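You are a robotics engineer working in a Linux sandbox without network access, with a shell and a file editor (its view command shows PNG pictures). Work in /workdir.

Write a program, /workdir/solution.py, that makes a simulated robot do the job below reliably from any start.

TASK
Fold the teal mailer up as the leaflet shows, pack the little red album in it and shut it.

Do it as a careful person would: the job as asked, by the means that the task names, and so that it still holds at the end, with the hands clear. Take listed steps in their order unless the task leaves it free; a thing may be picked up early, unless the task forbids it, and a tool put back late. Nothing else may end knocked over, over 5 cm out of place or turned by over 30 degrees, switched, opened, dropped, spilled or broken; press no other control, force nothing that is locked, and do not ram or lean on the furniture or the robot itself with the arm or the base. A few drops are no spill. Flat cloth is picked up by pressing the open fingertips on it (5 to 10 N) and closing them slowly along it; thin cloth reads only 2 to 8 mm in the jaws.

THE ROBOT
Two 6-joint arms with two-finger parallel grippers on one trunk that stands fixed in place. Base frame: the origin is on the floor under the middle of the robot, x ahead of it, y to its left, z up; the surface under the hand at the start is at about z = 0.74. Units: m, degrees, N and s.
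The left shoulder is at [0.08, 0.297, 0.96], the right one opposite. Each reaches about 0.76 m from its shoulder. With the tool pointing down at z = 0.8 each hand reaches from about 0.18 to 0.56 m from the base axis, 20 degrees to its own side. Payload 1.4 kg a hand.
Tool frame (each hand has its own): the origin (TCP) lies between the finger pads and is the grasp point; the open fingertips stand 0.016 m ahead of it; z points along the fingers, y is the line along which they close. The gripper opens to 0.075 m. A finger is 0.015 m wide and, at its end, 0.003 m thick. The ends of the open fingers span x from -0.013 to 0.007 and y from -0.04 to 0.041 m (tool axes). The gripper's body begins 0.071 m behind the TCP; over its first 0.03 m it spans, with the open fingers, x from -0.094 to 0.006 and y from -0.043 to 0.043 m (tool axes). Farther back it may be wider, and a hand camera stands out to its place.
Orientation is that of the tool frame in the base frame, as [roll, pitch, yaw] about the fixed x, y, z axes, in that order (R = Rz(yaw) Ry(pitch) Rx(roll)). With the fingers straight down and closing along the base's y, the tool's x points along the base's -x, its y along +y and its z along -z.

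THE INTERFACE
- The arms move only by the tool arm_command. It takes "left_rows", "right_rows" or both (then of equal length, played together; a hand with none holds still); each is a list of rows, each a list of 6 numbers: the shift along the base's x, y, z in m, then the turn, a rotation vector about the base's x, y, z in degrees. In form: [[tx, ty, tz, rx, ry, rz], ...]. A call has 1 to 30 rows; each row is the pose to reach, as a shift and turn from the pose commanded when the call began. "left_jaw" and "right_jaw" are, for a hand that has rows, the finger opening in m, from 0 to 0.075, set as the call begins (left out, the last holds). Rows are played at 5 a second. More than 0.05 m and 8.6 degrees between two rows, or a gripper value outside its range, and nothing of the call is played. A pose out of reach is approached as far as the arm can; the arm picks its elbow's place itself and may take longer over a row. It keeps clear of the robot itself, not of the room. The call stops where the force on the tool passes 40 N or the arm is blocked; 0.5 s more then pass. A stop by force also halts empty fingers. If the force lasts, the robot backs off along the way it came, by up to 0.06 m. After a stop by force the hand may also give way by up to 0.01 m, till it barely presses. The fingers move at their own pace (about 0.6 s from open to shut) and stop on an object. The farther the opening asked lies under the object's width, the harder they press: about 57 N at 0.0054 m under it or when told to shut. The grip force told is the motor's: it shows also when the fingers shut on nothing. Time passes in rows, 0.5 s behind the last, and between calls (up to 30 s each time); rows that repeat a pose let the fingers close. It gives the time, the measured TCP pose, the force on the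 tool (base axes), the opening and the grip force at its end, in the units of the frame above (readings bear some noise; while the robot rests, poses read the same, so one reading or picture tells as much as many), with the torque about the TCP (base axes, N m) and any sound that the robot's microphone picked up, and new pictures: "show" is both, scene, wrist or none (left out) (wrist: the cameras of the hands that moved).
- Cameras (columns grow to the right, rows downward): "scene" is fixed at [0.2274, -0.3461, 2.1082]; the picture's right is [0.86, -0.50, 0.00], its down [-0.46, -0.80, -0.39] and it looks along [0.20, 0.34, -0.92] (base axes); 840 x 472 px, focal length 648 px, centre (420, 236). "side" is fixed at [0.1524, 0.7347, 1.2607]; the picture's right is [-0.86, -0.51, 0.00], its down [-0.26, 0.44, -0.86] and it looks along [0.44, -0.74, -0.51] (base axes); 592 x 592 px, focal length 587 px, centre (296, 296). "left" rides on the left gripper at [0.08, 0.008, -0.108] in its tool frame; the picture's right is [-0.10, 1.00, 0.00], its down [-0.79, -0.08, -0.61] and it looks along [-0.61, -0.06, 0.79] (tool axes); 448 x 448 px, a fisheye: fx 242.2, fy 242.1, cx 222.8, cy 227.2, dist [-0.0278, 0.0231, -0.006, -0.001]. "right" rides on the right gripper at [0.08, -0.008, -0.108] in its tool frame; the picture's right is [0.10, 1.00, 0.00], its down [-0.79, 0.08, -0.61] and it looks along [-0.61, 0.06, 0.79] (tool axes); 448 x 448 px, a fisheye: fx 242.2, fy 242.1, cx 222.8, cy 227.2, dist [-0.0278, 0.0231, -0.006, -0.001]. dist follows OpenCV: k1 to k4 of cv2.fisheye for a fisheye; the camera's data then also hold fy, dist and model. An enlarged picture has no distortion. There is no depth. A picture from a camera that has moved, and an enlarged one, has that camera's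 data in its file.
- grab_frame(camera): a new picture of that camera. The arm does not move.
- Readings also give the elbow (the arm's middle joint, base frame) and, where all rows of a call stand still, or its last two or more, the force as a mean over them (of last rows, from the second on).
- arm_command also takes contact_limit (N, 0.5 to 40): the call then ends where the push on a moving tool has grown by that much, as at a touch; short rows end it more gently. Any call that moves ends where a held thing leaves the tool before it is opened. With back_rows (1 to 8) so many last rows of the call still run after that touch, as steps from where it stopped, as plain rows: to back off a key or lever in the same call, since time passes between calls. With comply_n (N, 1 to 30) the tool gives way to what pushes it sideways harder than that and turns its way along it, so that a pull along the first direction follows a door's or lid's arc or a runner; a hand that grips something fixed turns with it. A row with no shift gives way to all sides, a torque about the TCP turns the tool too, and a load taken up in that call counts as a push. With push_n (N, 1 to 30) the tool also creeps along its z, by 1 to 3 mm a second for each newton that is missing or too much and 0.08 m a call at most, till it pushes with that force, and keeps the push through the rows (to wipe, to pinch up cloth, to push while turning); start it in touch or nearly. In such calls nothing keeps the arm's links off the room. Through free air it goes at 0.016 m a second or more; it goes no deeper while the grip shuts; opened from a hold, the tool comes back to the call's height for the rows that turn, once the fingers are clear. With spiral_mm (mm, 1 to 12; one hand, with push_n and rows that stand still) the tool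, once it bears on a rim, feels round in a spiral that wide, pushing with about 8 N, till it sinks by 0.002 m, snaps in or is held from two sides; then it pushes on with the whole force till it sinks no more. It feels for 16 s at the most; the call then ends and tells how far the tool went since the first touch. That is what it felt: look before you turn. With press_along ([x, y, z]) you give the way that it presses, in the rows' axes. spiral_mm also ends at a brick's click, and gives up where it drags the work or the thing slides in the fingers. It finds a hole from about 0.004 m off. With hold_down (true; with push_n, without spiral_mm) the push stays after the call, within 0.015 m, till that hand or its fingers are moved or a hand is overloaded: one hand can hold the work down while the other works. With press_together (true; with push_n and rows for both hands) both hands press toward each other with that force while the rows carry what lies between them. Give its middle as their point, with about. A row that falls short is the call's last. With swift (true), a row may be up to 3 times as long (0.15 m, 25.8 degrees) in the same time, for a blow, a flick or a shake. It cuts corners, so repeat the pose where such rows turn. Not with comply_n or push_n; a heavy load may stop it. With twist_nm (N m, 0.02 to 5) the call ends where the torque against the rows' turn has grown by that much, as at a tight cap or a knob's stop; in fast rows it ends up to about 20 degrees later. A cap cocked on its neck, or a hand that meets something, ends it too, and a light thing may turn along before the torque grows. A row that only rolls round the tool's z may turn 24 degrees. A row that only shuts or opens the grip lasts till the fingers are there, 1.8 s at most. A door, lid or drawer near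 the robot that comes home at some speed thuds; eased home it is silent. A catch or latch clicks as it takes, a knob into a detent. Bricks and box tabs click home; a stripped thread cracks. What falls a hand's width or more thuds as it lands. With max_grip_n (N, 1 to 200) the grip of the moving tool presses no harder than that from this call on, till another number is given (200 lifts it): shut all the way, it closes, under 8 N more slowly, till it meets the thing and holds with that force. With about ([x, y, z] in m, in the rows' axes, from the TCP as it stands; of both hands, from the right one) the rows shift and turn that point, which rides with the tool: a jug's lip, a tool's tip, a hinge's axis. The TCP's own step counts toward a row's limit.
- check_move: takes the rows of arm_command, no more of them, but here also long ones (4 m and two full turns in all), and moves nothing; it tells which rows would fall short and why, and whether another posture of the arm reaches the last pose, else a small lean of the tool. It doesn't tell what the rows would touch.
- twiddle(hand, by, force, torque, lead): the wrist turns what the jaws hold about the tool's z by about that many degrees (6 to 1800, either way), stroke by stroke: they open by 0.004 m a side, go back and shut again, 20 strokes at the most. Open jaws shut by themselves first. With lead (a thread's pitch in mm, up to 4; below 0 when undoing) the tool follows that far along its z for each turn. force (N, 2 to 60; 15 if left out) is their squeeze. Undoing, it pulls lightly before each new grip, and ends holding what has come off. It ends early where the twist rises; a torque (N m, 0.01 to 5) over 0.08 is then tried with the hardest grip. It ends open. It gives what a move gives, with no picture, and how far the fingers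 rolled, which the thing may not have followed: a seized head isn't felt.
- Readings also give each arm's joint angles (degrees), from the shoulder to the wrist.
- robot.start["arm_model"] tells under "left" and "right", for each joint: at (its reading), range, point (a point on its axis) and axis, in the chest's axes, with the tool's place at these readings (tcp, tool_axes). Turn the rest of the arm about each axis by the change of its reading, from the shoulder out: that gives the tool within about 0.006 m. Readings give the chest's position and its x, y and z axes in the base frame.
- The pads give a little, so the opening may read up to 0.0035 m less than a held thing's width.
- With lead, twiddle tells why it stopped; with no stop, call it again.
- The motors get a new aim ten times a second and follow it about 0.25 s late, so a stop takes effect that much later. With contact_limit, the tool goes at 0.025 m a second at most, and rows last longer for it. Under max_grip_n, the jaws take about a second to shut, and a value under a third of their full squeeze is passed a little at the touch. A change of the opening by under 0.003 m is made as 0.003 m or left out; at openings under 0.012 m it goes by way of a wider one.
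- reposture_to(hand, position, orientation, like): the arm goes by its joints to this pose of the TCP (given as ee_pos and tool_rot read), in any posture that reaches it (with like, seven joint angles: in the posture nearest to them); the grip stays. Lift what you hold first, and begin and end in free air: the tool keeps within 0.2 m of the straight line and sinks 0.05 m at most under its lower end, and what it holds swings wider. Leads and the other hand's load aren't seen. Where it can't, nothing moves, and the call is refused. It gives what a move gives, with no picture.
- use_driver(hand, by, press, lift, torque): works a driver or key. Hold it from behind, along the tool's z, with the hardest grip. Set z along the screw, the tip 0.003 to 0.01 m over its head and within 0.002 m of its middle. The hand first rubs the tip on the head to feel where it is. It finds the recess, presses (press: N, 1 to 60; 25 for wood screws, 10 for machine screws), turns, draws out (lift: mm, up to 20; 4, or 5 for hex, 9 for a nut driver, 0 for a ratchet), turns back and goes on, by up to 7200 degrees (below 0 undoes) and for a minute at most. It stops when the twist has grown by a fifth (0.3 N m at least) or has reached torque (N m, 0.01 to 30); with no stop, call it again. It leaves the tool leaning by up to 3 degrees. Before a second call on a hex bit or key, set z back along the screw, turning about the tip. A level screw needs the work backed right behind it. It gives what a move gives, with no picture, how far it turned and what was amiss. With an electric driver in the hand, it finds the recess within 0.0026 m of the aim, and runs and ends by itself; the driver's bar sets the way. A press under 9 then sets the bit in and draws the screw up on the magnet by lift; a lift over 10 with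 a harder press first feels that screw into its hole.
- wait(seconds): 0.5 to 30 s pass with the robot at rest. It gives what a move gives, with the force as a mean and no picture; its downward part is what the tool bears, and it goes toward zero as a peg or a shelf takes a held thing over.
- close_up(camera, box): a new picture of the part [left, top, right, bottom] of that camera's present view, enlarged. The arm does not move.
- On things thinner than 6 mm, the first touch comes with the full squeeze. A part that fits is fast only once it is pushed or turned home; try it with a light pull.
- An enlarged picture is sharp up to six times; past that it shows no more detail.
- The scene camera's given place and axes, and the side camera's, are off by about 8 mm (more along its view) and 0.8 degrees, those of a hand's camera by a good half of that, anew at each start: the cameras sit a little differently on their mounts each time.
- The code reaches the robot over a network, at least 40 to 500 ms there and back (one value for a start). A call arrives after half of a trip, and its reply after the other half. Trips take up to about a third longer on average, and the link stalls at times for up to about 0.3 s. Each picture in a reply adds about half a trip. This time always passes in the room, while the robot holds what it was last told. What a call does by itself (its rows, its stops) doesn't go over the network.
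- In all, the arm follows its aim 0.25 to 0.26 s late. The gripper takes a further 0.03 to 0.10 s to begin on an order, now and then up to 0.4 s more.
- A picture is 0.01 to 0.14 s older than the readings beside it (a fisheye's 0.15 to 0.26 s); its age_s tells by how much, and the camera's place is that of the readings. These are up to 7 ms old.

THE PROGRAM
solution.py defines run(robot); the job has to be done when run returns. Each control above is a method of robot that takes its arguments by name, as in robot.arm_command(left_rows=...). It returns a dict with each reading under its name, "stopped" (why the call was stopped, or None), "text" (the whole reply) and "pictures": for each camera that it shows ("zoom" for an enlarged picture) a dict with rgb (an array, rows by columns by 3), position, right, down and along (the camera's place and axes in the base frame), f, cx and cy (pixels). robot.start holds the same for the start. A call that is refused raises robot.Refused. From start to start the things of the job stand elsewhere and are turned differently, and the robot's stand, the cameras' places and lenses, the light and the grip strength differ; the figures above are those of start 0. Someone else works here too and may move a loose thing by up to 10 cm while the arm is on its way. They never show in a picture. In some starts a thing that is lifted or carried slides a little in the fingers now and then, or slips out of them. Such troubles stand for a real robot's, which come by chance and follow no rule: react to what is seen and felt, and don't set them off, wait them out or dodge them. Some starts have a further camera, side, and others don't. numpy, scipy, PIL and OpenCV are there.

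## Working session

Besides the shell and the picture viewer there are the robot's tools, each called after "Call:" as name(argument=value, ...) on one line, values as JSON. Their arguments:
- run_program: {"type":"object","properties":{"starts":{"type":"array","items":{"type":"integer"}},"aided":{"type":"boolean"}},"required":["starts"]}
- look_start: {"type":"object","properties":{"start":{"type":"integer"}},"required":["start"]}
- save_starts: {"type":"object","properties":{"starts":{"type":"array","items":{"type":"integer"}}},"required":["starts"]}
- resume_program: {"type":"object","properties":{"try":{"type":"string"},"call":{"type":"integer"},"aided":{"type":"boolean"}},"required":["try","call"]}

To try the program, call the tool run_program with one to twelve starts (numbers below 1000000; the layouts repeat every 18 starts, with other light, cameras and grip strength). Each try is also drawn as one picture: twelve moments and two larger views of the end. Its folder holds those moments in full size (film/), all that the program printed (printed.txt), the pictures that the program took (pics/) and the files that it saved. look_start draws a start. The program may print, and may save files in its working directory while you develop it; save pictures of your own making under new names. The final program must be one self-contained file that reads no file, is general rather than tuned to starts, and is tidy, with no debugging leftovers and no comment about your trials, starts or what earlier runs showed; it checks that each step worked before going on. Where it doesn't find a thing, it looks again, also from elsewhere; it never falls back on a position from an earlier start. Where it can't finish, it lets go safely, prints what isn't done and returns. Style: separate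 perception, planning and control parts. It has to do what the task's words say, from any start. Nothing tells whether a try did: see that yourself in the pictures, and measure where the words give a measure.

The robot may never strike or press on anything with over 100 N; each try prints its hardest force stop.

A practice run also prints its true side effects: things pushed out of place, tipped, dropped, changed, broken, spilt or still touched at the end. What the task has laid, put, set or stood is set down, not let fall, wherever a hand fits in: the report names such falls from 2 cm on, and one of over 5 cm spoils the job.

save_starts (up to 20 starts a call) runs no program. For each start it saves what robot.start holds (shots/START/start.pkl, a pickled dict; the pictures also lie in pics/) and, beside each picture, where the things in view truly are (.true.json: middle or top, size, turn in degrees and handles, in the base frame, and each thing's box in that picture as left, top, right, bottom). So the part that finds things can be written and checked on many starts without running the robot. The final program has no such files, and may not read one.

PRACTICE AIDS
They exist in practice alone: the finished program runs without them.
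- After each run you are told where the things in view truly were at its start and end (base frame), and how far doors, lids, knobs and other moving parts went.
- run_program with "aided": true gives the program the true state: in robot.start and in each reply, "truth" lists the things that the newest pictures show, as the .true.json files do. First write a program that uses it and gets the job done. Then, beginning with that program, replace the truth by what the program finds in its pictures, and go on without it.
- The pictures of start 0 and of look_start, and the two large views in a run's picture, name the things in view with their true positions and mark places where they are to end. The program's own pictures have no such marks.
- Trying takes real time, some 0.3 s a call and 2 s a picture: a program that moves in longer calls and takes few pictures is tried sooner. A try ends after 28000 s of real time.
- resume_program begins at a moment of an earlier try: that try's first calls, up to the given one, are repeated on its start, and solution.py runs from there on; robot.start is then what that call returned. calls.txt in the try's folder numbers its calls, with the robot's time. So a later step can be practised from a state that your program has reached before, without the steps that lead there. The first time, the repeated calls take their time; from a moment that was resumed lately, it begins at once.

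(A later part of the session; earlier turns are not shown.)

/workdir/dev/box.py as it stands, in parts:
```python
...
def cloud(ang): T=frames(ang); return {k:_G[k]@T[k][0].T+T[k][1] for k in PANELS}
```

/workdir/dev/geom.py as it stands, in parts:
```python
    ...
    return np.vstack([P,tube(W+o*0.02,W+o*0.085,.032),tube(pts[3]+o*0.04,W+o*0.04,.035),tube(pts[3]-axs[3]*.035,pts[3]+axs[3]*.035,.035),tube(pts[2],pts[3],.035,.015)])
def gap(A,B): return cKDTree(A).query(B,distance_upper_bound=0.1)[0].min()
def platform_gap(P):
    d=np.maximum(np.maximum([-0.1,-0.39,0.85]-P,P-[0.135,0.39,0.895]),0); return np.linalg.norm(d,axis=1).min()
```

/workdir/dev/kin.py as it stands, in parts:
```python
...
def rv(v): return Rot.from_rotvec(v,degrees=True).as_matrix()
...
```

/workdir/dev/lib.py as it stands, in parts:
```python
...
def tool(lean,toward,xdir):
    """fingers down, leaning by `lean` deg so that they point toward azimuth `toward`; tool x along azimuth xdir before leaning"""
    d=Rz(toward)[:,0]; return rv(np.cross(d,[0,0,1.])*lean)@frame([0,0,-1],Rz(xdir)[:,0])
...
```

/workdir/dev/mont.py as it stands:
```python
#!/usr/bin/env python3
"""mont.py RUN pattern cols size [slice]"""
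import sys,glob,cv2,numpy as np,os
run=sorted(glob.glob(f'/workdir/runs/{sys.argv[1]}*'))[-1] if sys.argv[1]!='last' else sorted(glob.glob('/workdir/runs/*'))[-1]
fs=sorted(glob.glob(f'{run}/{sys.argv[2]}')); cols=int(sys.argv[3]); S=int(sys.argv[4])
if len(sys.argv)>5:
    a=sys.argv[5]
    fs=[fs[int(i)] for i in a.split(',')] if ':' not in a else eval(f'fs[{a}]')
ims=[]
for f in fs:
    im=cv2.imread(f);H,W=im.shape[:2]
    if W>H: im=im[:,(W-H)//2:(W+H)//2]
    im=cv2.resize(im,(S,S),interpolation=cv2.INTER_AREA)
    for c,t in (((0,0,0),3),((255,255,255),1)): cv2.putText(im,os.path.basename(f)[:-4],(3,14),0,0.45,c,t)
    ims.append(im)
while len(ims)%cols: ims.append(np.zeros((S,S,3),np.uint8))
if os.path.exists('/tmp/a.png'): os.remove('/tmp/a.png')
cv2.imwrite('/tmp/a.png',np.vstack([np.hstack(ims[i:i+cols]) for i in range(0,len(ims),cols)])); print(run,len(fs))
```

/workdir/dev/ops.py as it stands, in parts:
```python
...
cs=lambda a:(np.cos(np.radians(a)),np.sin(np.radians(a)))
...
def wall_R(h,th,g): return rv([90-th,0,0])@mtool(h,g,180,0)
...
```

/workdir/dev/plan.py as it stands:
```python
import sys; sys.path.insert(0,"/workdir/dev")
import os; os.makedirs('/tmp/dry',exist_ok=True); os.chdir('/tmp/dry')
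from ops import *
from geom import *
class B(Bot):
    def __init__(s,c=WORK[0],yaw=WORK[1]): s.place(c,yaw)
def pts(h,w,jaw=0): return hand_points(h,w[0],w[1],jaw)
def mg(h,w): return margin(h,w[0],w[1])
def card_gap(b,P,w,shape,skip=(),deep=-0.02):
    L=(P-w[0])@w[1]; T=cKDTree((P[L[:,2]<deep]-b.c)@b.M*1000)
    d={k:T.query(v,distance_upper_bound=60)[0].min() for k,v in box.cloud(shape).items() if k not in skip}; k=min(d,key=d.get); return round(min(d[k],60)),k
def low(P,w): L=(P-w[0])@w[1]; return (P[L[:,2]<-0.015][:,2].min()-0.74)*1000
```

```bash
cd /workdir/dev; cat >> ops.py <<'E'
def swing_grip(b,beta,th,x=44,g=35,v=41,F=(0,0,0)):
    """right hand on the front wall, the base raised by beta about the back hinge"""
    c,s=cs(th); T=rv([-beta,0,0]); o=np.array([0,59,1.5])
    return b.P(*(T@(np.array([x,-59-v*c,1.5+v*s])-o)+o),T@wall_R('right',th,g),np.zeros(3),F)
E
python3 - <<'E'
from plan import *
for c,yaw in (((.38,.07),-80),((.36,.06),-85),((.35,.07),-90)):
 b=B(c,yaw); print(c,yaw)
 S=[(25,28),(50,28),(70,25),(80,22),(88,20),(88,30)]
 W=[swing_grip(b,*s) for s in S]; print([round(mg('right',w)) for w in W], round(platform_gap(pts('right',W[0]))*1000))
 PR=np.vstack([pts('right',w) for w in W[:5]]); out=[]
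 for X in (-75,-55):
  for lean in (30,40,50):
   for tw in (-20,-35,-50,-70):
    for dx in (0,90,180,270):
     w=b.P(X,86,3,tool(lean,tw,tw+dx)); m=mg('left',w)
     if m>6:
        P=pts('left',w); lo=low(P,w)
        sh=box.cloud(dict(fw=20,lwt=15)); T=rv([-88,0,0]); o=np.array([0,59,1.5])
        C=np.vstack([(sh[k]-o)@T.T+o for k in ('base','fw','lfe','low','lwt','liw')])
        if lo>10: out.append((round(min(gap((P-b.c)@b.M,C/1000),gap(P,PR)-.01)*1000),X,lean,tw,dx,round(m)))
 print(sorted(out)[::-1][:8])
E
```

```text
(0.38, 0.07) -80
[32, 63, 32, 7, -99, -99] 66
[(4, -75, 50, -20, 270, 35), (4, -75, 30, -20, 270, 42), (3, -75, 40, -20, 270, 40), (2, -55, 40, -20, 270, 41), (2, -55, 30, -20, 270, 42), (2, -55, 30, -50, 0, 17), (2, -75, 30, -50, 0, 17), (1, -55, 50, -20, 270, 38)]
(0.36, 0.06) -85
[29, 59, 41, 25, 5, -99] 42
[(4, -75, 50, -20, 270, 32), (4, -75, 30, -20, 270, 41), (3, -75, 40, -20, 270, 38), (2, -55, 40, -20, 270, 39), (2, -55, 30, -20, 270, 41), (2, -55, 30, -50, 0, 16), (2, -75, 30, -50, 0, 17), (1, -55, 50, -20, 270, 35)]
(0.35, 0.07) -90
[32, 58, 47, 34, 19, -99] 30
[(4, -75, 50, -20, 270, 24), (4, -75, 30, -20, 270, 37), (3, -75, 40, -20, 270, 32), (2, -55, 40, -20, 270, 33), (2, -55, 30, -20, 270, 37), (2, -55, 30, -50, 0, 13), (2, -75, 30, -50, 0, 13), (1, -55, 50, -20, 270, 26)]
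```

```bash
cd /workdir/dev; python3 - <<'E'
from plan import *
for c,yaw in (((.38,.07),-80),((.36,.06),-85)):
 b=B(c,yaw); print(c,yaw)
 S=[(25,28),(50,28),(70,25),(78,22)]
 W=[swing_grip(b,*s) for s in S]
 PR=np.vstack([pts('right',w) for w in W[:5]]); out=[]
 sh=box.cloud(dict(fw=20,lwt=15)); T=rv([-80,0,0]); o=np.array([0,59,1.5])
 C=np.vstack([(sh[k]-o)@T.T+o for k in ('base','fw','lfe','low','lwt','liw')])
 for X in (-75,):
  for lean in (15,25,35,45):
   for tw in (-20,-35,-50,-70,-90):
    for dx in range(0,360,30):
     w=b.P(X,88,3,tool(lean,tw,tw+dx)); m=mg('left',w)
     if m>6:
        P=pts('left',w); lo=low(P,w)
        if lo>10: out.append((round(gap((P-b.c)@b.M,C/1000)*1000),round(gap(P,PR)*1000),X,lean,tw,dx,round(m)))
 print(sorted(out,key=lambda o:-min(o[0],o[1]-10,22)-o[-1]/10)[:8])
E
```

```text
(0.38, 0.07) -80Traceback (most recent call last):
  File "<stdin>", line 16, in <module>
OverflowError: cannot convert float infinity to integer
```

```bash
cd /workdir/dev; sed -i 's/def gap(A,B): return cKDTree(A).query(B,distance_upper_bound=0.1)\[0\].min()/def gap(A,B): return min(0.1,cKDTree(A).query(B,distance_upper_bound=0.1)[0].min())/' geom.py; python3 - <<'E'
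from plan import *
for c,yaw in (((.38,.07),-80),((.36,.06),-85)):
 b=B(c,yaw); print(c,yaw)
 S=[(25,28),(50,28),(70,25),(78,22)]
 W=[swing_grip(b,*s) for s in S]
 PR=np.vstack([pts('right',w) for w in W[:5]]); out=[]
 sh=box.cloud(dict(fw=20,lwt=15)); T=rv([-80,0,0]); o=np.array([0,59,1.5])
 C=np.vstack([(sh[k]-o)@T.T+o for k in ('base','fw','lfe','low','lwt','liw')])
 for X in (-75,):
  for lean in (15,25,35,45):
   for tw in (-20,-35,-50,-70,-90):
    for dx in range(0,360,30):
     w=b.P(X,88,3,tool(lean,tw,tw+dx)); m=mg('left',w)
     if m>6:
        P=pts('left',w); lo=low(P,w)
        if lo>10: out.append((round(gap((P-b.c)@b.M,C/1000)*1000),round(gap(P,PR)*1000),X,lean,tw,dx,round(m)))
 print(sorted(out,key=lambda o:-min(o[0],o[1]-10,22)-o[-1]/10)[:8])
E
```

```text
(0.38, 0.07) -80
[(23, 62, -75, 25, -35, 210, 36), (26, 80, -75, 35, -35, 210, 30), (25, 63, -75, 25, -50, 30, 27), (25, 70, -75, 25, -50, 240, 22), (26, 100, -75, 45, -35, 210, 21), (24, 44, -75, 15, -70, 60, 19), (26, 66, -75, 25, -70, 60, 16), (26, 86, -75, 35, -50, 30, 15)]
(0.36, 0.06) -85
[(23, 62, -75, 25, -35, 210, 35), (26, 80, -75, 35, -35, 210, 29), (25, 63, -75, 25, -50, 30, 26), (25, 70, -75, 25, -50, 240, 22), (24, 44, -75, 15, -70, 60, 21), (26, 100, -75, 45, -35, 210, 19), (26, 66, -75, 25, -70, 60, 16), (26, 79, -75, 35, -50, 210, 15)]
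```

```bash
cd /workdir; ls; ls dev; cat dev/lib.py; cat solution.py
```

```text
dev
pics
runs
shots
solution.py
start0
__pycache__
box.py
dry.py
geom.py
kin.py
lag.py
lib.py
mont.py
ops.py
plan.py
rect.py
rect2.py
rect3.py
rect4.py
show.sh
import numpy as np, pickle, copy
from kin import *
import box
np.set_printoptions(precision=4,suppress=True,linewidth=200)
HANDS=('left','right'); SIDE=dict(left=-1,right=1); OTHER=dict(left='right',right='left')
PLAY=np.array([0.25,1.3,0.85,0.55,0.42,0.45])
KP=np.array([80,80,80,10,10,10.])
TIP=np.array([-0.002,0,0.0155])
LOG=open('notes.txt','a')
def note(*a): print(*a,file=LOG,flush=True)
def tool(lean,toward,xdir):
    """fingers down, leaning by `lean` deg so that they point toward azimuth `toward`; tool x along azimuth xdir before leaning"""
    d=Rz(toward)[:,0]; return rv(np.cross(d,[0,0,1.])*lean)@frame([0,0,-1],Rz(xdir)[:,0])
def mtool(h,lean,toward,xdir):
    """as tool for the right hand, mirrored for the left"""
    return tool(lean,toward,xdir) if h=='right' else tool(lean,180-toward,180-xdir)
ab=lambda k:''.join(w[0] for w in k.split())
KEEP=('cmd','des','ff','truth','c','yaw','M','shape','jaw','mem')
class Bot:
    def __init__(s,robot,state=None):
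        s.robot=robot; s.r=robot.start; s.truth={}; s.log=[]; s.n=0; s.shape={}; s.mem={}; s.quiet=False
        s.cams={k:{a:b for a,b in v.items() if a!='rgb'}|{'size':v['rgb'].shape[:2]} for k,v in robot.start.get('pictures',{}).items()}
        s.cmd={h:s.pose(h) for h in HANDS}; s.des=dict(s.cmd); s.ff={h:np.zeros(3) for h in HANDS}; s.jaw={h:0.075 for h in HANDS}
        s.take(s.r)
        if state:
            L,s.cams=pickle.load(open(f'/workdir/runs/{state[0]}/log.pkl','rb'))
            s.log=L=[e for e in L if e['n']<=state[1]]; s.n=state[1]
            for k in KEEP: setattr(s,k,copy.deepcopy(L[-1][k]))
            s.r=[x for x in L if 'left_ee_pos' in x['r']][-1]['r']
        else: s.mailer()
    def take(s,r):
        if 'left_ee_pos' in r: s.r=r
        for t in r.get('truth',[]) or []:
            s.truth[t['name'].replace('teal mailer ','')]=dict(t,n=s.n)
        return r
    def call(s,name,**k):
        s.n+=1
        r=s.take(getattr(s.robot,name)(**k))
        if r.get('stopped') and name=='arm_command':
            for h in HANDS:
                s.cmd[h]=s.pose(h); s.des[h]=s.pose(h); s.ff[h]=np.zeros(3)
        s.log.append(dict(n=s.n,name=name,r={a:b for a,b in r.items() if a not in('pictures','truth')})); s.save()
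        return r
    def save(s):
        s.log[-1].update({k:copy.deepcopy(getattr(s,k)) for k in KEEP}); pickle.dump((s.log,s.cams),open('log.pkl','wb'))
    def mark(s,name): s.save(); note(f'=== {name} at call {s.n}')
    def pose(s,h): return np.array(s.r[h+'_ee_pos']),rpy(s.r[h+'_tool_rot'])
    def force(s,h): return s.M.T@np.array(s.r[h+'_contact_force'])
    def mailer(s):
        m=s.truth['teal mailer']; s.place(m['centre'],m['yaw'])
    def place(s,c,yaw): s.c=np.array([*c[:2],0.74]); s.yaw=yaw; s.M=Rz(yaw)
    def P(s,x,y,z,R=None,tip=TIP,F=(0,0,0)):
        """pose with the fingertip at mailer coordinates (mm), R in mailer axes"""
        R=s.M@R; return s.c+s.M@np.array([x,y,z])/1000-R@tip,R,s.M@np.array(F,float)
    def loc(s,h,tip=TIP):
        p,R=s.pose(h); return s.M.T@(p+R@tip-s.c)*1000
    def say(s,tag,h,tip=TIP):
        p,R=s.pose(h); e=s.M.T@(p-s.des[h][0])*1000
        note(f"[{s.n}] {tag} {h[0]} {s.loc(h,tip).round(1)} e={e.round()} F={s.force(h).round()} w={s.r[h+'_grip_width']*1000:.1f}",(s.r['stopped'] or '')[:30])
    def go(s,left=None,right=None,step=0.025,turn=6,hold=2,jaw={},ramp=0,**k):
        """waypoints (p,R) or (p,R,F): F is the force to exert (base axes) at the fingertip"""
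        full=lambda w:(w[0],w[1],np.asarray(w[2],float) if len(w)>2 else np.zeros(3))
        paths={h:[full(x) for x in (w if isinstance(w,list) else [w])] for h,w in (('left',left),('right',right)) if w is not None}
        for h in jaw: paths.setdefault(h,[(*s.des[h],s.ff[h])]); s.jaw[h]=jaw[h]
        n=max(len(w) for w in paths.values()); rows={h:[] for h in paths}; cur={h:(*s.des[h],s.ff[h]) for h in paths}
        for i in range(n):
            tg={h:w[min(i,len(w)-1)] for h,w in paths.items()}
            m=max(1,int(np.ceil(max(max(np.linalg.norm(tg[h][0]-cur[h][0])/step,np.linalg.norm(logR(tg[h][1]@cur[h][1].T))/turn,np.linalg.norm(tg[h][2]-cur[h][2])/3.0) for h in paths)-1e-6)))
            for h in paths:
                v=logR(tg[h][1]@cur[h][1].T)
                rows[h]+=[(cur[h][0]+(tg[h][0]-cur[h][0])*j/m,rv(v*j/m)@cur[h][1],cur[h][2]+(tg[h][2]-cur[h][2])*j/m) for j in range(1,m+1)]
            cur=tg
        cmds={}
        for h in paths:
            rows[h]+=[rows[h][-1]]*(hold+3*bool(ramp))
            q0=ik(h,*s.des[h]); cmds[h]=[]; sg=np.array(s.mem.get('sg'+h,np.zeros(6))); last=s.cmd[h]
            for p,R,F in rows[h]:
                q=ik(h,p,R)
                if margin(h,p,R)<0: raise RuntimeError(f'reach {h} after call {s.n}: {(s.M.T@(p-s.c)*1000).round()} q={q}')
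                d=q-q0; sg=np.where(np.abs(d)>0.02,np.sign(d),sg)
                _,_,pts,axs=fk(h,q); tau=np.cross(axs,p+R@s.mem.get('at'+h,TIP)-pts)@F
                c=fk(h,q+PLAY*sg+np.degrees(tau/KP))[:2]
                dp=c[0]-last[0]; dv=logR(c[1]@last[1].T)
                c=(last[0]+dp*min(1,0.049/(np.linalg.norm(dp)+1e-9)),rv(dv*min(1,8.4/(np.linalg.norm(dv)+1e-9)))@last[1])
                cmds[h].append(c); last=c; q0=q
            s.mem['sg'+h]=sg
            if ramp:
                (p0,R0),(p1,R1)=s.cmd[h],cmds[h][-1]; v=logR(R1@R0.T)
                cmds[h]=[(p0+(p1-p0)*t,rv(v*t)@R0) for t in np.linspace(0,1,ramp+1)[1:]]+[cmds[h][-1]]*hold; rows[h]=[rows[h][-1]]*len(cmds[h])
        N=len(next(iter(rows.values()))); show=k.pop('show',None)
        for a in range(0,N,30):
            kw=dict(k)
            for h in paths:
                p0,R0=s.cmd[h]; kw[h+'_rows']=[[float(x) for x in np.r_[p-p0,logR(R@R0.T)]] for p,R in cmds[h][a:a+30]]
                if h in jaw: kw[h+'_jaw']=jaw[h]
                s.cmd[h]=cmds[h][a:a+30][-1]; s.des[h]=rows[h][a:a+30][-1][:2]; s.ff[h]=rows[h][a:a+30][-1][2]
            s.plan={h:rows[h][a:a+30] for h in paths}
            if show and a+30>=N: kw['show']=show
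            r=s.call('arm_command',**kw)
            extra=[l for l in r['text'].split('\n') if l and not any(l.startswith(x) for x in ('time','left_','right_','chest','left joints allow','right joints allow','stops so far'))]
            if extra: note('   !',s.n,extra)
            if r['stopped']: break
        return r
    def do(s,h,way,jaw=None,**k): return s.go(**{h:way},jaw={} if jaw is None else {h:jaw},**k)
    def zoom(s,cam,P,half):
        c=s.cams[cam]; P=s.c+s.M@np.array(P)/1000; half/=1000
        d=P-c['position']; z=d@c['along']; u=c['cx']+c['f']*(d@c['right'])/z; v=c['cy']+c['f']*(d@c['down'])/z
        w=c['f']*half/z; H,W=c['size']
        return s.call('close_up',camera=cam,box=[int(max(0,u-w)),int(max(0,v-w)),int(min(W,u+w)),int(min(H,v+w))])
    def angles(s,since=None):
        m=s.truth['teal mailer']; since=s.n if since is None else since
        note('      ',' '.join(f"{ab(k)}={v['now']:.0f}" for k,v in sorted(s.truth.items()) if 'now' in v and v['n']>=since and abs(v['now'])>1.4), (s.M.T@(m['centre']-s.c)*1000).round() if m['n']>=since else '-',round(m['yaw']-s.yaw),m['tilt'])
    def look(s,P=(0,30,20),half=170,cams=('side','scene')):
        n=s.n+1
        for c in cams: s.zoom(c,P,half)
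        s.angles(n)
    def wrist(s,h,half=70,c=(223,195)):
        s.call('close_up',camera=h,box=[c[0]-half,c[1]-half,c[0]+half,c[1]+half]); s.angles()
import sys; sys.path.insert(0,'/workdir/dev')
from ops import *
def run(robot):
    b=Bot(robot,('022_start14',5))
    flap_up(b); flap_pinch(b); front(b)
```

```bash
cd /workdir; cat dev/ops.py; cat dev/box.py; cat dev/plan.py; cat dev/dry.py; cat dev/show.sh
```

```text
from lib import *
WORK=(np.array([0.38,0.07]),-80.)
def drag(b):
    spots={'left':(-125,-20),'right':(115,-40)}
    R={h:b.M@mtool(h,25,160,-60) for h in HANDS}
    def pose(h,z,c,yaw,F):
        p=np.array([*c,0.74])+Rz(yaw)@np.array([*spots[h],z])/1000
        out=np.degrees(np.arctan2(*(p-BASE[h])[1::-1])); R=tool(20,out,out+180)
        return p-R@TIP,R,np.array(F,float)
    c,yaw=b.c[:2].copy(),b.yaw
    b.go(**{h:pose(h,70,c,yaw,(0,0,0)) for h in HANDS},jaw=dict(left=0,right=0))
    b.go(**{h:[pose(h,3,c,yaw,(0,0,0)),pose(h,3,c,yaw,(0,0,-8))] for h in HANDS},step=0.012)
    for h in HANDS: b.say('press',h)
    n=int(max(np.linalg.norm(WORK[0]-c)/0.02,abs(WORK[1]-yaw)/8))+1
    way={}
    for h in HANDS:
        ps=[pose(h,3,c+(WORK[0]-c)*t,yaw+(WORK[1]-yaw)*t,(0,0,-8)) for t in np.linspace(0,1,n+1)]
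        way[h]=[(p[0],p[1],p[2]+3.5*unit((p[0]-o[0])*[1,1,0])) for o,p in zip(ps,ps[1:])]
    b.place(*WORK); b.go(**way,step=0.01)
    for h in HANDS: b.say('dragged',h)
    b.go(**{h:[pose(h,3,*WORK,(0,0,-4)),pose(h,60,*WORK,(0,0,0))] for h in HANDS},step=0.012)
    b.look(cams=('scene',)); b.mailer(); b.mark('drag')
def press(b,h,x,y,R,F=14,z=3):
    b.do(h,b.P(x,y,z+45,R),jaw=0.0); b.do(h,[b.P(x,y,z,R),b.P(x,y,z,R,F=(0,0,-F))],step=0.012); b.mem['hold'+h]=(x,y,z,R); b.say('hold',h)
def unpress(b,h,up=45):
    x,y,z,R=b.mem['hold'+h]; b.do(h,[b.P(x,y,z,R),b.P(x,y,z+up,R)],step=0.015)



def az(v): return np.degrees(np.arctan2(v[1],v[0]))
def park(b,h):
    p=np.array([0.30,-0.25 if h=='right' else 0.37,0.90]); a=az(p-BASE[h])
    b.do(h,(p,tool(0,0,a+180)),step=0.04,turn=8,hold=0)
cs=lambda a:(np.cos(np.radians(a)),np.sin(np.radians(a)))
def pad(W): return np.array([-0.002,W/2,0.016])
def flap_pose(b,lean,W):
    R=tool(lean,0,-90)
    return lambda d,z,f=0,n=0:b.P(-d,0,z,R,pad(W),(f,0,-n))
def slide(b,P,W,a,e,F):
    h='left'; b.mem['at'+h]=pad(W)
    b.do(h,P(a,30),jaw=W); b.do(h,[P(a,0),P(a,0,0,9)],step=0.01); b.say('stand',h,pad(W))
    z0=b.loc(h,pad(W))[2]
    b.do(h,P(e,z0,F,9),step=0.004)
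    b.do(h,P(e,z0,F,1),ramp=12); b.say('ramp',h,pad(W))
    b.do(h,P(e,z0+4,F),ramp=10); b.say('ramp',h,pad(W))
    return z0
def flap_up(b):
    h='left'; W=0.04; P=flap_pose(b,12,W); F=6; look=lambda:b.look((-180,0,25),70,('side',))
    press(b,'right',-30,0,tool(40,190,280),F=13)
    z0=slide(b,P,W,214,204,F); d=-b.loc(h,pad(W))[0]
    arc=lambda t:P(d+58*(cs(t)[0]-1),z0+60*cs(t)[1],F*cs(t)[0],F*cs(t)[1])
    b.do(h,[arc(t) for t in (15,30,45,55,65)],step=0.004,hold=6); b.say('arc',h,pad(W)); look()
    b.do(h,[P(d-33,z0+58),P(d-20,z0+66),P(230,60)],step=0.01); look(); b.mark('flap_up')
def flap_pinch(b):
    h='left'; W=0.04; P=flap_pose(b,52,W); look=lambda:b.look((-180,0,25),70,('side',)); b.mem.pop('at'+h)
    b.do(h,[P(222,25),P(208,8),P(178,8)],step=0.01,turn=8); b.say('scoop',h,pad(W))
    b.do(h,flap_pose(b,52,0.003)(173,18),jaw=0.0,ramp=3,hold=3); b.say('pinch',h); look(); b.mark('flap_pinch')
def wall_R(h,th,g): return rv([90-th,0,0])@mtool(h,g,180,0)
def wall_grip(b,h,th,x,g,F=(0,0,0),v=41,back=0):
    c,s=cs(th); R=wall_R(h,th,g)
    return b.P(x,-59-v*c,1.5+v*s,R,np.array([0,0,back/1000]),F)
def front(b):
    h='right'; unpress(b,h,30); RR=wall_R(h,50,35)
    b.do(h,[b.P(120,-60,110,tool(40,150,0)),b.P(35,-78,72,RR,TIP+[0,0,0.05])],jaw=0.07)
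    b.do('left',b.P(-172,0,96,rv([-20,0,0])@tool(55,0,-90)),step=0.012); b.look((-30,-30,50),170); b.mark('lifted')
    b.do(h,b.P(35,-78,72,RR),step=0.012); b.do(h,b.P(35,-78,72,RR),jaw=0.0,hold=4); b.say('pinch',h); b.look((-30,-30,50),170)
    b.do('left',b.P(-172,0,96,rv([-20,0,0])@tool(55,0,-90)),jaw=0.04)
    b.go(left=[b.P(-235,0,120,tool(50,0,-90))],right=[wall_grip(b,h,65,44,35)],step=0.012)
    b.do(h,[wall_grip(b,h,t,44,35,(0,0,-2)) for t in (80,105)]); b.say('fold',h); b.look((0,-40,30),150)
    b.do(h,[wall_grip(b,h,t,44,35) for t in (80,55)]); b.do(h,wall_grip(b,h,55,44,35),jaw=0.03,hold=3); b.look((0,-40,30),150); b.mark('front')
def back_grip(b,th,u,v,g,F=(0,0,0),back=0,pitch=0,lift=0):
    """left hand on the back wall's corner or ear; th is the crease angle, pitch that of the base about the front hinge"""
    c,s=cs(th); V=np.array([0,c,s]); X=np.array([1.,0,0]); cg,sg=cs(g); T=rv([pitch,0,0]); o=np.array([0,-59,1.5])
    p=T@(np.array([-u,59,1.5])+v*V-o)+o+[0,0,lift]
    return b.P(*p,T@frame(sg*X-cg*V,cg*X+sg*V),TIP+[0,0,back/1000],F)
def swing_grip(b,beta,th,x=44,g=35,v=41,F=(0,0,0)):
    """right hand on the front wall, the base raised by beta about the back hinge"""
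    c,s=cs(th); T=rv([-beta,0,0]); o=np.array([0,59,1.5])
    return b.P(*(T@(np.array([x,-59-v*c,1.5+v*s])-o)+o),T@wall_R('right',th,g),np.zeros(3),F)
import numpy as np, cv2
from kin import *
def _arc(cx,cy,r,a0,a1,n=5): return [(cx+r*np.cos(t),cy+r*np.sin(t)) for t in np.radians(np.linspace(a0,a1,n))]
PANELS={'base':(None,None,None,[(-93.2,-59),(93.2,-59),(93.2,59),(-93.2,59)]),
 'fw':('base',(0,-59),(0,-1),[(-90,-59),(-90,-111.3)]+_arc(0,-111.3,10,180,0,7)+[(90,-111.3),(90,-59)]),
 'bw':('base',(0,59),(0,1),[(-90,59),(90,59),(90,112.3),(-90,112.3)]),
 'l':('bw',(0,112.3),(0,1),[(-82,112.3),(82,112.3),(82,226.7),(-82,226.7)]),
 'tf':('l',(0,226.7),(0,1),[(-77.5,226.7),(77.5,226.7)]+_arc(57.5,253,20,0,90)+_arc(-57.5,253,20,90,180))}
for n,s in (('r',1),('l',-1)):
    m=lambda pts,t=1:[(s*x,t*y) for x,y in pts]
    ear=[(89.9,61.5),(141,61.5),(145,65),(145,93),(120,108),(89.9,109.5)]
    PANELS[n+'fe']=('fw',(s*89.9,0),(s,0),m(ear,-1)); PANELS[n+'be']=('bw',(s*89.9,0),(s,0),m(ear))
    PANELS[n+'lw']=('l',(s*82,0),(s,0),m([(82,115),(95,119.5),(110,135),(126,165),(126,204),(82,219)]))
    PANELS[n+'ow']=('base',(s*93.2,0),(s,0),m([(93.2,-59.5),(146.4,-59.5),(146.4,59.5),(93.2,59.5)]))
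    PANELS[n+'wt']=(n+'ow',(s*146.4,0),(s,0),m([(146.4,-56.3),(153.1,-56.3),(153.1,56.3),(146.4,56.3)]))
    PANELS[n+'iw']=(n+'wt',(s*153.1,0),(s,0),m([(153.1,-56),(204.5,-53),(204.5,-40),(207.7,-39),(207.7,-23),(204.5,-22),(204.5,22),(207.7,23),(207.7,39),(204.5,40),(204.5,53),(153.1,56)]))
def frames(ang):
    T={'base':(np.eye(3),np.zeros(3))}
    for k,(par,pt,out,_) in PANELS.items():
        if par is None: continue
        Rp,tp=T[par]; o=np.array([*pt,1.5]); R=rv(np.cross([*out,0],[0,0,1.])*ang.get(k,0)); T[k]=(Rp@R,tp+Rp@(o-R@o))
    return T
def at(ang,k,p): R,t=frames(ang)[k]; return R@np.array(p,float)+t
_G={}
for k,v in PANELS.items():
    poly=np.array(v[3],'f4'); lo,hi=poly.min(0),poly.max(0)
    g=[(x,y,1.5) for x in np.arange(lo[0],hi[0],5) for y in np.arange(lo[1],hi[1],5) if cv2.pointPolygonTest(poly,(float(x),float(y)),False)>=0]
    for a,b in zip(poly,np.roll(poly,-1,0)): g+=[(*(a+(b-a)*t),1.5) for t in np.linspace(0,1,int(np.linalg.norm(b-a)/5)+2)]
    _G[k]=np.array(g)
def cloud(ang): T=frames(ang); return {k:_G[k]@T[k][0].T+T[k][1] for k in PANELS}
import sys; sys.path.insert(0,"/workdir/dev")
import os; os.makedirs('/tmp/dry',exist_ok=True); os.chdir('/tmp/dry')
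from ops import *
from geom import *
class B(Bot):
    def __init__(s,c=WORK[0],yaw=WORK[1]): s.place(c,yaw)
def pts(h,w,jaw=0): return hand_points(h,w[0],w[1],jaw)
def mg(h,w): return margin(h,w[0],w[1])
def card_gap(b,P,w,shape,skip=(),deep=-0.02):
    L=(P-w[0])@w[1]; T=cKDTree((P[L[:,2]<deep]-b.c)@b.M*1000)
    d={k:T.query(v,distance_upper_bound=60)[0].min() for k,v in box.cloud(shape).items() if k not in skip}; k=min(d,key=d.get); return round(min(d[k],60)),k
def low(P,w): L=(P-w[0])@w[1]; return (P[L[:,2]<-0.015][:,2].min()-0.74)*1000
#!/usr/bin/env python3
import sys,os,pickle,json,glob,numpy as np
os.makedirs('/tmp/dry',exist_ok=True); os.chdir('/tmp/dry')
if os.path.exists('notes.txt'): os.remove('notes.txt')
sys.path.insert(0,'/workdir'); sys.path.insert(0,'/workdir/dev')
import lib,box; from lib import *; from geom import *
st=sys.argv[1]
class Fake:
    class Refused(Exception): pass
    dry=True
    def __init__(s):
        s.start=pickle.load(open(f'/workdir/shots/{st}/start.pkl','rb'))
        s.start['truth']=[t for f in glob.glob(f'/workdir/shots/{st}/pics/*.true.json') for t in json.load(open(f))['things']]
    def rep(s):
        b=BOT[0]; r=dict(b.r,stopped=None,text='',truth=[dict(b.truth['teal mailer'],centre=list(b.c),yaw=b.yaw)])
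        for h in HANDS: r[h+'_ee_pos']=list(b.des[h][0]); r[h+'_tool_rot']=list(Rot.from_matrix(b.des[h][1]).as_euler('xyz',degrees=True))
        return r
    def arm_command(s,**k):
        b=BOT[0]; r=s.rep(); prev={h:b.pose(h) for h in HANDS}; worst=[9,9,99,9]; near={}
        for h in HANDS:
            if h+'_jaw' in k: r[h+'_grip_width']=k[h+'_jaw']
        n=len(k.get('left_rows') or k.get('right_rows'))
        for i in sorted(set(list(range(0,n,2))+[n-1])):
            P={}; shape=b.shape(b) if callable(b.shape) else b.shape
            for h in HANDS:
                p,R=prev[h]
                if h+'_rows' in k: p,R=b.plan[h][i][:2]
                P[h]=hand_points(h,p,R,r[h+'_grip_width']); worst[1]=min(worst[1],platform_gap(P[h][:-300])); worst[2]=min(worst[2],margin(h,p,R))
                L=(P[h]-p)@R; worst[3]=min(worst[3],P[h][L[:,2]<-0.015][:,2].min()-0.74)
                if i==n-1 or not b.mem.get('moving'):
                    T=cKDTree((P[h][L[:,2]<-0.025]-b.c)@b.M*1000)
                    for name,pts in box.cloud(shape).items():
                        d=T.query(pts,distance_upper_bound=7)[0].min()
                        if d<7: near[h[0]+':'+name]=round(min(d,near.get(h[0]+':'+name,9)))
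            worst[0]=min(worst[0],gap(P['left'],P['right']))
        out=[f'{t} {v:.0f}' for t,v,lim in (('hands',worst[0]*1000,15),('platform',worst[1]*1000,15),('joint',worst[2],6),('table',worst[3]*1000,6)) if v<lim]
        if out or near: print(f'call {b.n}:',*out,near or '')
        return r
    def __getattr__(s,n): return lambda **k:s.rep()
BOT=[]; init=Bot.__init__
def ini(s,*a,**k): BOT.append(s); init(s,*a,**k)
Bot.__init__=ini
import solution
try: solution.run(Fake()); print('dry ok',BOT[0].n,'calls')
except RuntimeError as e: print('FAIL',e)
#!/bin/bash
cat $(ls -d /workdir/runs/* | tail -1)/notes.txt | cut -c1-220 | tail -${N:-70}; [ -n "$1" ] && /workdir/dev/mont.py last 'pics/*zoom.png' "$@"; true
```

View /workdir/start0/pics/000_side.png

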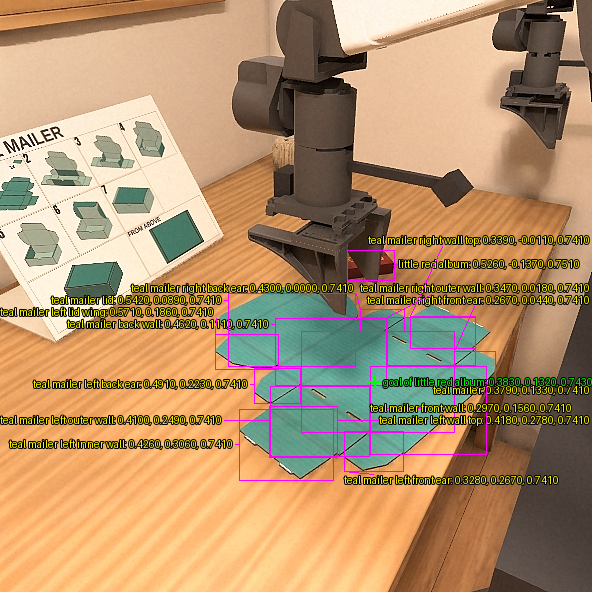

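```bash
cd /workdir; cat dev/kin.py dev/geom.py; dev/show.sh 6 230; ls runs | tail -3; ls runs/030_start14
```

```text
import numpy as np
from scipy.spatial.transform import Rotation as Rot
def rpy(a): return Rot.from_euler('xyz',a,degrees=True).as_matrix()
def rv(v): return Rot.from_rotvec(v,degrees=True).as_matrix()
def logR(R): return Rot.from_matrix(R).as_rotvec(degrees=True)
def unit(v): v=np.asarray(v,float); return v/np.linalg.norm(v)
class Model:
    def __init__(s,m,chest=(0,0,0.96)):
        idx=[0,1,3,4,5,6]
        s.at=np.array(m['at'])[idx]; s.rng=np.array(m['range'])[idx]
        s.pt=np.array(m['point'])[idx]+chest; s.ax=np.array([unit(m['axis'][i]) for i in idx])
        s.tcp=np.array(m['tcp'])+chest
        U,_,V=np.linalg.svd(np.array(m['tool_axes']).T); s.R=U@V
    def fk(s,q,all=False):
        R=np.eye(3);t=np.zeros(3);pts=[];axs=[]
        for i in range(6):
            pts.append(R@s.pt[i]+t);axs.append(R@s.ax[i])
            Ri=rv(s.ax[i]*(q[i]-s.at[i]))
            t=t+R@(s.pt[i]-Ri@s.pt[i]);R=R@Ri
        if all: return R@s.tcp+t,R@s.R,np.array(pts),np.array(axs)
        return R@s.tcp+t,R@s.R

BASE={'left':np.array([0.06,0.3,0.96]),'right':np.array([0.06,-0.3,0.96])}
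LIM=np.array([[-140,140],[-88,118],[2,175],[-88,88],[-88,88],[-118,118.]])
def Rz(a): return rv([0,0,a])
def ik(hand,p,R):
    """azimuth, shoulder, elbow, wrist pitch, wrist yaw, roll; None if too far"""
    W=p-R@np.array([0.044,0,0.1662])-BASE[hand]
    psi=np.arctan2(W[1],W[0]); c,s=np.cos(psi),np.sin(psi)
    A=np.array([[c,s,0],[-s,c,0],[0,0,1]]); Rr=A@R; z=Rr[:,2]
    beta=np.arcsin(np.clip(z[1],-1,1)); phi=np.arctan2(z[0],z[2])%(2*np.pi)
    r=np.hypot(W[0],W[1])-0.02-0.0741*np.sin(phi); h=W[2]-0.0741*np.cos(phi)
    D=np.hypot(r,h); L1,L2=0.264,0.2522
    ce=(D*D-L1*L1-L2*L2)/(2*L1*L2)
    if ce>1: return None
    e=np.arccos(max(ce,-1)); q2=np.arctan2(r,h)-np.arctan2(L2*np.sin(e),L1+L2*np.cos(e))
    q4=e+np.radians(13.76); q5=phi-q2-q4
    x0=np.array([np.cos(phi),0,-np.sin(phi)]); y0=np.cross(z,x0)
    roll=np.arctan2(Rr[:,0]@y0,Rr[:,0]@x0)
    return np.degrees([psi,q2,q4,q5,beta,roll])
def margin(hand,p,R):
    q=ik(hand,p,R)
    if q is None: return -99.
    m=np.minimum(q-LIM[:,0],LIM[:,1]-q); m[2]=min(q[2]-30,LIM[2,1]-q[2])
    return m.min()
def fk(hand,q):
    """returns tcp, R, joint points, joint axes"""
    psi,q2,q4,q5,b,ro=np.radians(q)
    c,s=np.cos(psi),np.sin(psi); A=np.array([[c,-s,0],[s,c,0],[0,0,1]])
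    d=lambda a:np.array([np.sin(a),0,np.cos(a)])
    S=np.array([0.02,0,0]);E=S+0.264*d(q2);P=E+0.2522*d(q2+q4-np.radians(13.76));phi=q2+q4+q5
    W=P+0.0741*d(phi); Y=np.array([0,1.,0]); z=d(phi)*np.cos(b)+Y*np.sin(b)
    x0=np.array([np.cos(phi),0,-np.sin(phi)]); y0=np.cross(z,x0)
    x=x0*np.cos(ro)+y0*np.sin(ro); R=np.array([x,np.cross(z,x),z]).T
    p=W+R@np.array([0.044,0,0.1662])
    pts=np.array([[0,0,0],S,E,P,W,W])@A.T+BASE[hand]
    axs=np.array([[0,0,1],Y,Y,Y,-x0,z])@A.T
    return A@p+BASE[hand],A@R,pts,axs
def frame(z,xhint):
    z=unit(z); x=unit(np.asarray(xhint,float)-z*(z@np.asarray(xhint,float))); return np.array([x,np.cross(z,x),z]).T
import numpy as np
from kin import *
from scipy.spatial import cKDTree
def hexa(A,B,d=0.006):
    """surface points of a frustum between two rectangles (x0,x1,y0,y1,z)"""
    A=np.array(A);B=np.array(B);out=[]
    n=max(2,int(abs(A[4]-B[4])/d)+2)
    for i,t in enumerate(np.linspace(0,1,n)):
        x0,x1,y0,y1,z=A+(B-A)*t
        xs=np.linspace(x0,x1,int(abs(x1-x0)/d)+2);ys=np.linspace(y0,y1,int(abs(y1-y0)/d)+2)
        G=np.array([(x,y,z) for a,x in enumerate(xs) for c,y in enumerate(ys) if i in(0,n-1) or a in(0,len(xs)-1) or c in(0,len(ys)-1)]);out.append(G)
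    return np.vstack(out)
def tube(a,b,r,d=0.01):
    a=np.array(a,float);b=np.array(b,float);F=frame(b-a,[0.3,0.5,0.8]);n=max(6,int(6.28*r/d))
    ring=np.array([[np.cos(t),np.sin(t),0] for t in np.linspace(0,6.283,n,endpoint=False)])@F.T
    return np.vstack([a+(b-a)*t+ring*r for t in np.linspace(0,1,int(np.linalg.norm(b-a)/d)+2)]+[a+ring*r/2,b+ring*r/2])
FINGER=np.vstack([hexa((-.008,.005,0,.0025,.016),(-.035,.006,0,.011,-.02),.004),hexa((-.035,.006,0,.011,-.02),(-.06,.006,0,.026,-.048)),hexa((-.06,.006,0,.026,-.048),(-.094,.006,0,.026,-.058)),hexa((-.094,.006,0,.026,-.058),(-.094,.006,0,.026,-.075))])
BODY=np.vstack([hexa((-.094,.006,-.043,.043,-.071),(-.094,.006,-.043,.043,-.095)),tube((-.044,0,-.09),(-.044,0,-.195),.03),hexa((.07,.098,-.02,.02,-.10),(.07,.098,-.02,.02,-.13)),tube((-.015,0,-.14),(.08,0,-.12),.007),hexa((-.095,-.07,-.012,.012,-.095),(-.095,-.07,-.012,.012,-.125))])
def hand_points(h,p,R,w,arm=True):
    f=FINGER+[0,w/2,0]; P=np.vstack([f,f*[1,-1,1],BODY])@R.T+p
    q=ik(h,p,R)
    if q is None or not arm: return P
    _,_,pts,axs=fk(h,q); W=pts[4];o=-axs[4]*-1
    return np.vstack([P,tube(W+o*0.02,W+o*0.085,.032),tube(pts[3]+o*0.04,W+o*0.04,.035),tube(pts[3]-axs[3]*.035,pts[3]+axs[3]*.035,.035),tube(pts[2],pts[3],.035,.015)])
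def gap(A,B): return min(0.1,cKDTree(A).query(B,distance_upper_bound=0.1)[0].min())
def platform_gap(P):
    d=np.maximum(np.maximum([-0.1,-0.39,0.85]-P,P-[0.135,0.39,0.895]),0); return np.linalg.norm(d,axis=1).min()
[7] hold r [-27.2  -4.1   3.7] e=[ 3. -4.  1.] F=[ 1. -1. 17.] w=0.0 
[9] stand l [-216.3   -9.2   -1.3] e=[-2. -9. -1.] F=[-0. -0. 13.] w=39.8 
[11] ramp l [-201.6   -6.    -0.7] e=[ 2. -5.  1.] F=[-5. -3.  4.] w=40.5 
[12] ramp l [-201.2   -5.6    3.7] e=[ 3. -5.  1.] F=[-5. -0. -3.] w=40.5 
[13] arc l [-181.2   -5.1   46.1] e=[-12.  -5.  -8.] F=[-4. -1.  1.] w=40.3 
       liw=15 low=4 lwt=35 [0. 0. 1.] 0 0
       lwt=13 [0. 0. 1.] 0 0
=== flap_up at call 16
[17] scoop l [-179.7   -3.7    6.4] e=[-2. -4. -2.] F=[-2.  1. -2.] w=40.0 
[18] pinch l [-169.3   -2.6   19.9] e=[ 3. -2.  0.] F=[ 3. -3.  1.] w=2.1 
       liw=8 low=4 lwt=25 [0. 0. 1.] 0 0
=== flap_pinch at call 19
       bw=4 liw=5 low=4 lwt=22 [-3. -2. 62.] -1 18
=== lifted at call 24
[26] pinch r [ 35.5 -71.6  77. ] e=[0. 6. 5.] F=[ 2. -1.  2.] w=2.3 
       bw=6 fw=26 low=13 lwt=18 [-8. -4. 55.] 0 19
[31] fold r [ 35.4 -42.9  25.9] e=[ 2.  8. -4.] F=[ 1. -2.  2.] w=2.3 
       fw=97 lwt=15 rbe=2 [-10.  14.   5.] 1 2
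       fw=50 lwt=15 [ -5. -12.   2.] 2 0
=== front at call 37
/workdir/runs/030_start14 12
028_start14
029_start14
030_start14
calls.txt
film
film.png
log.pkl
notes.txt
pics
printed.txt
solution.py
```

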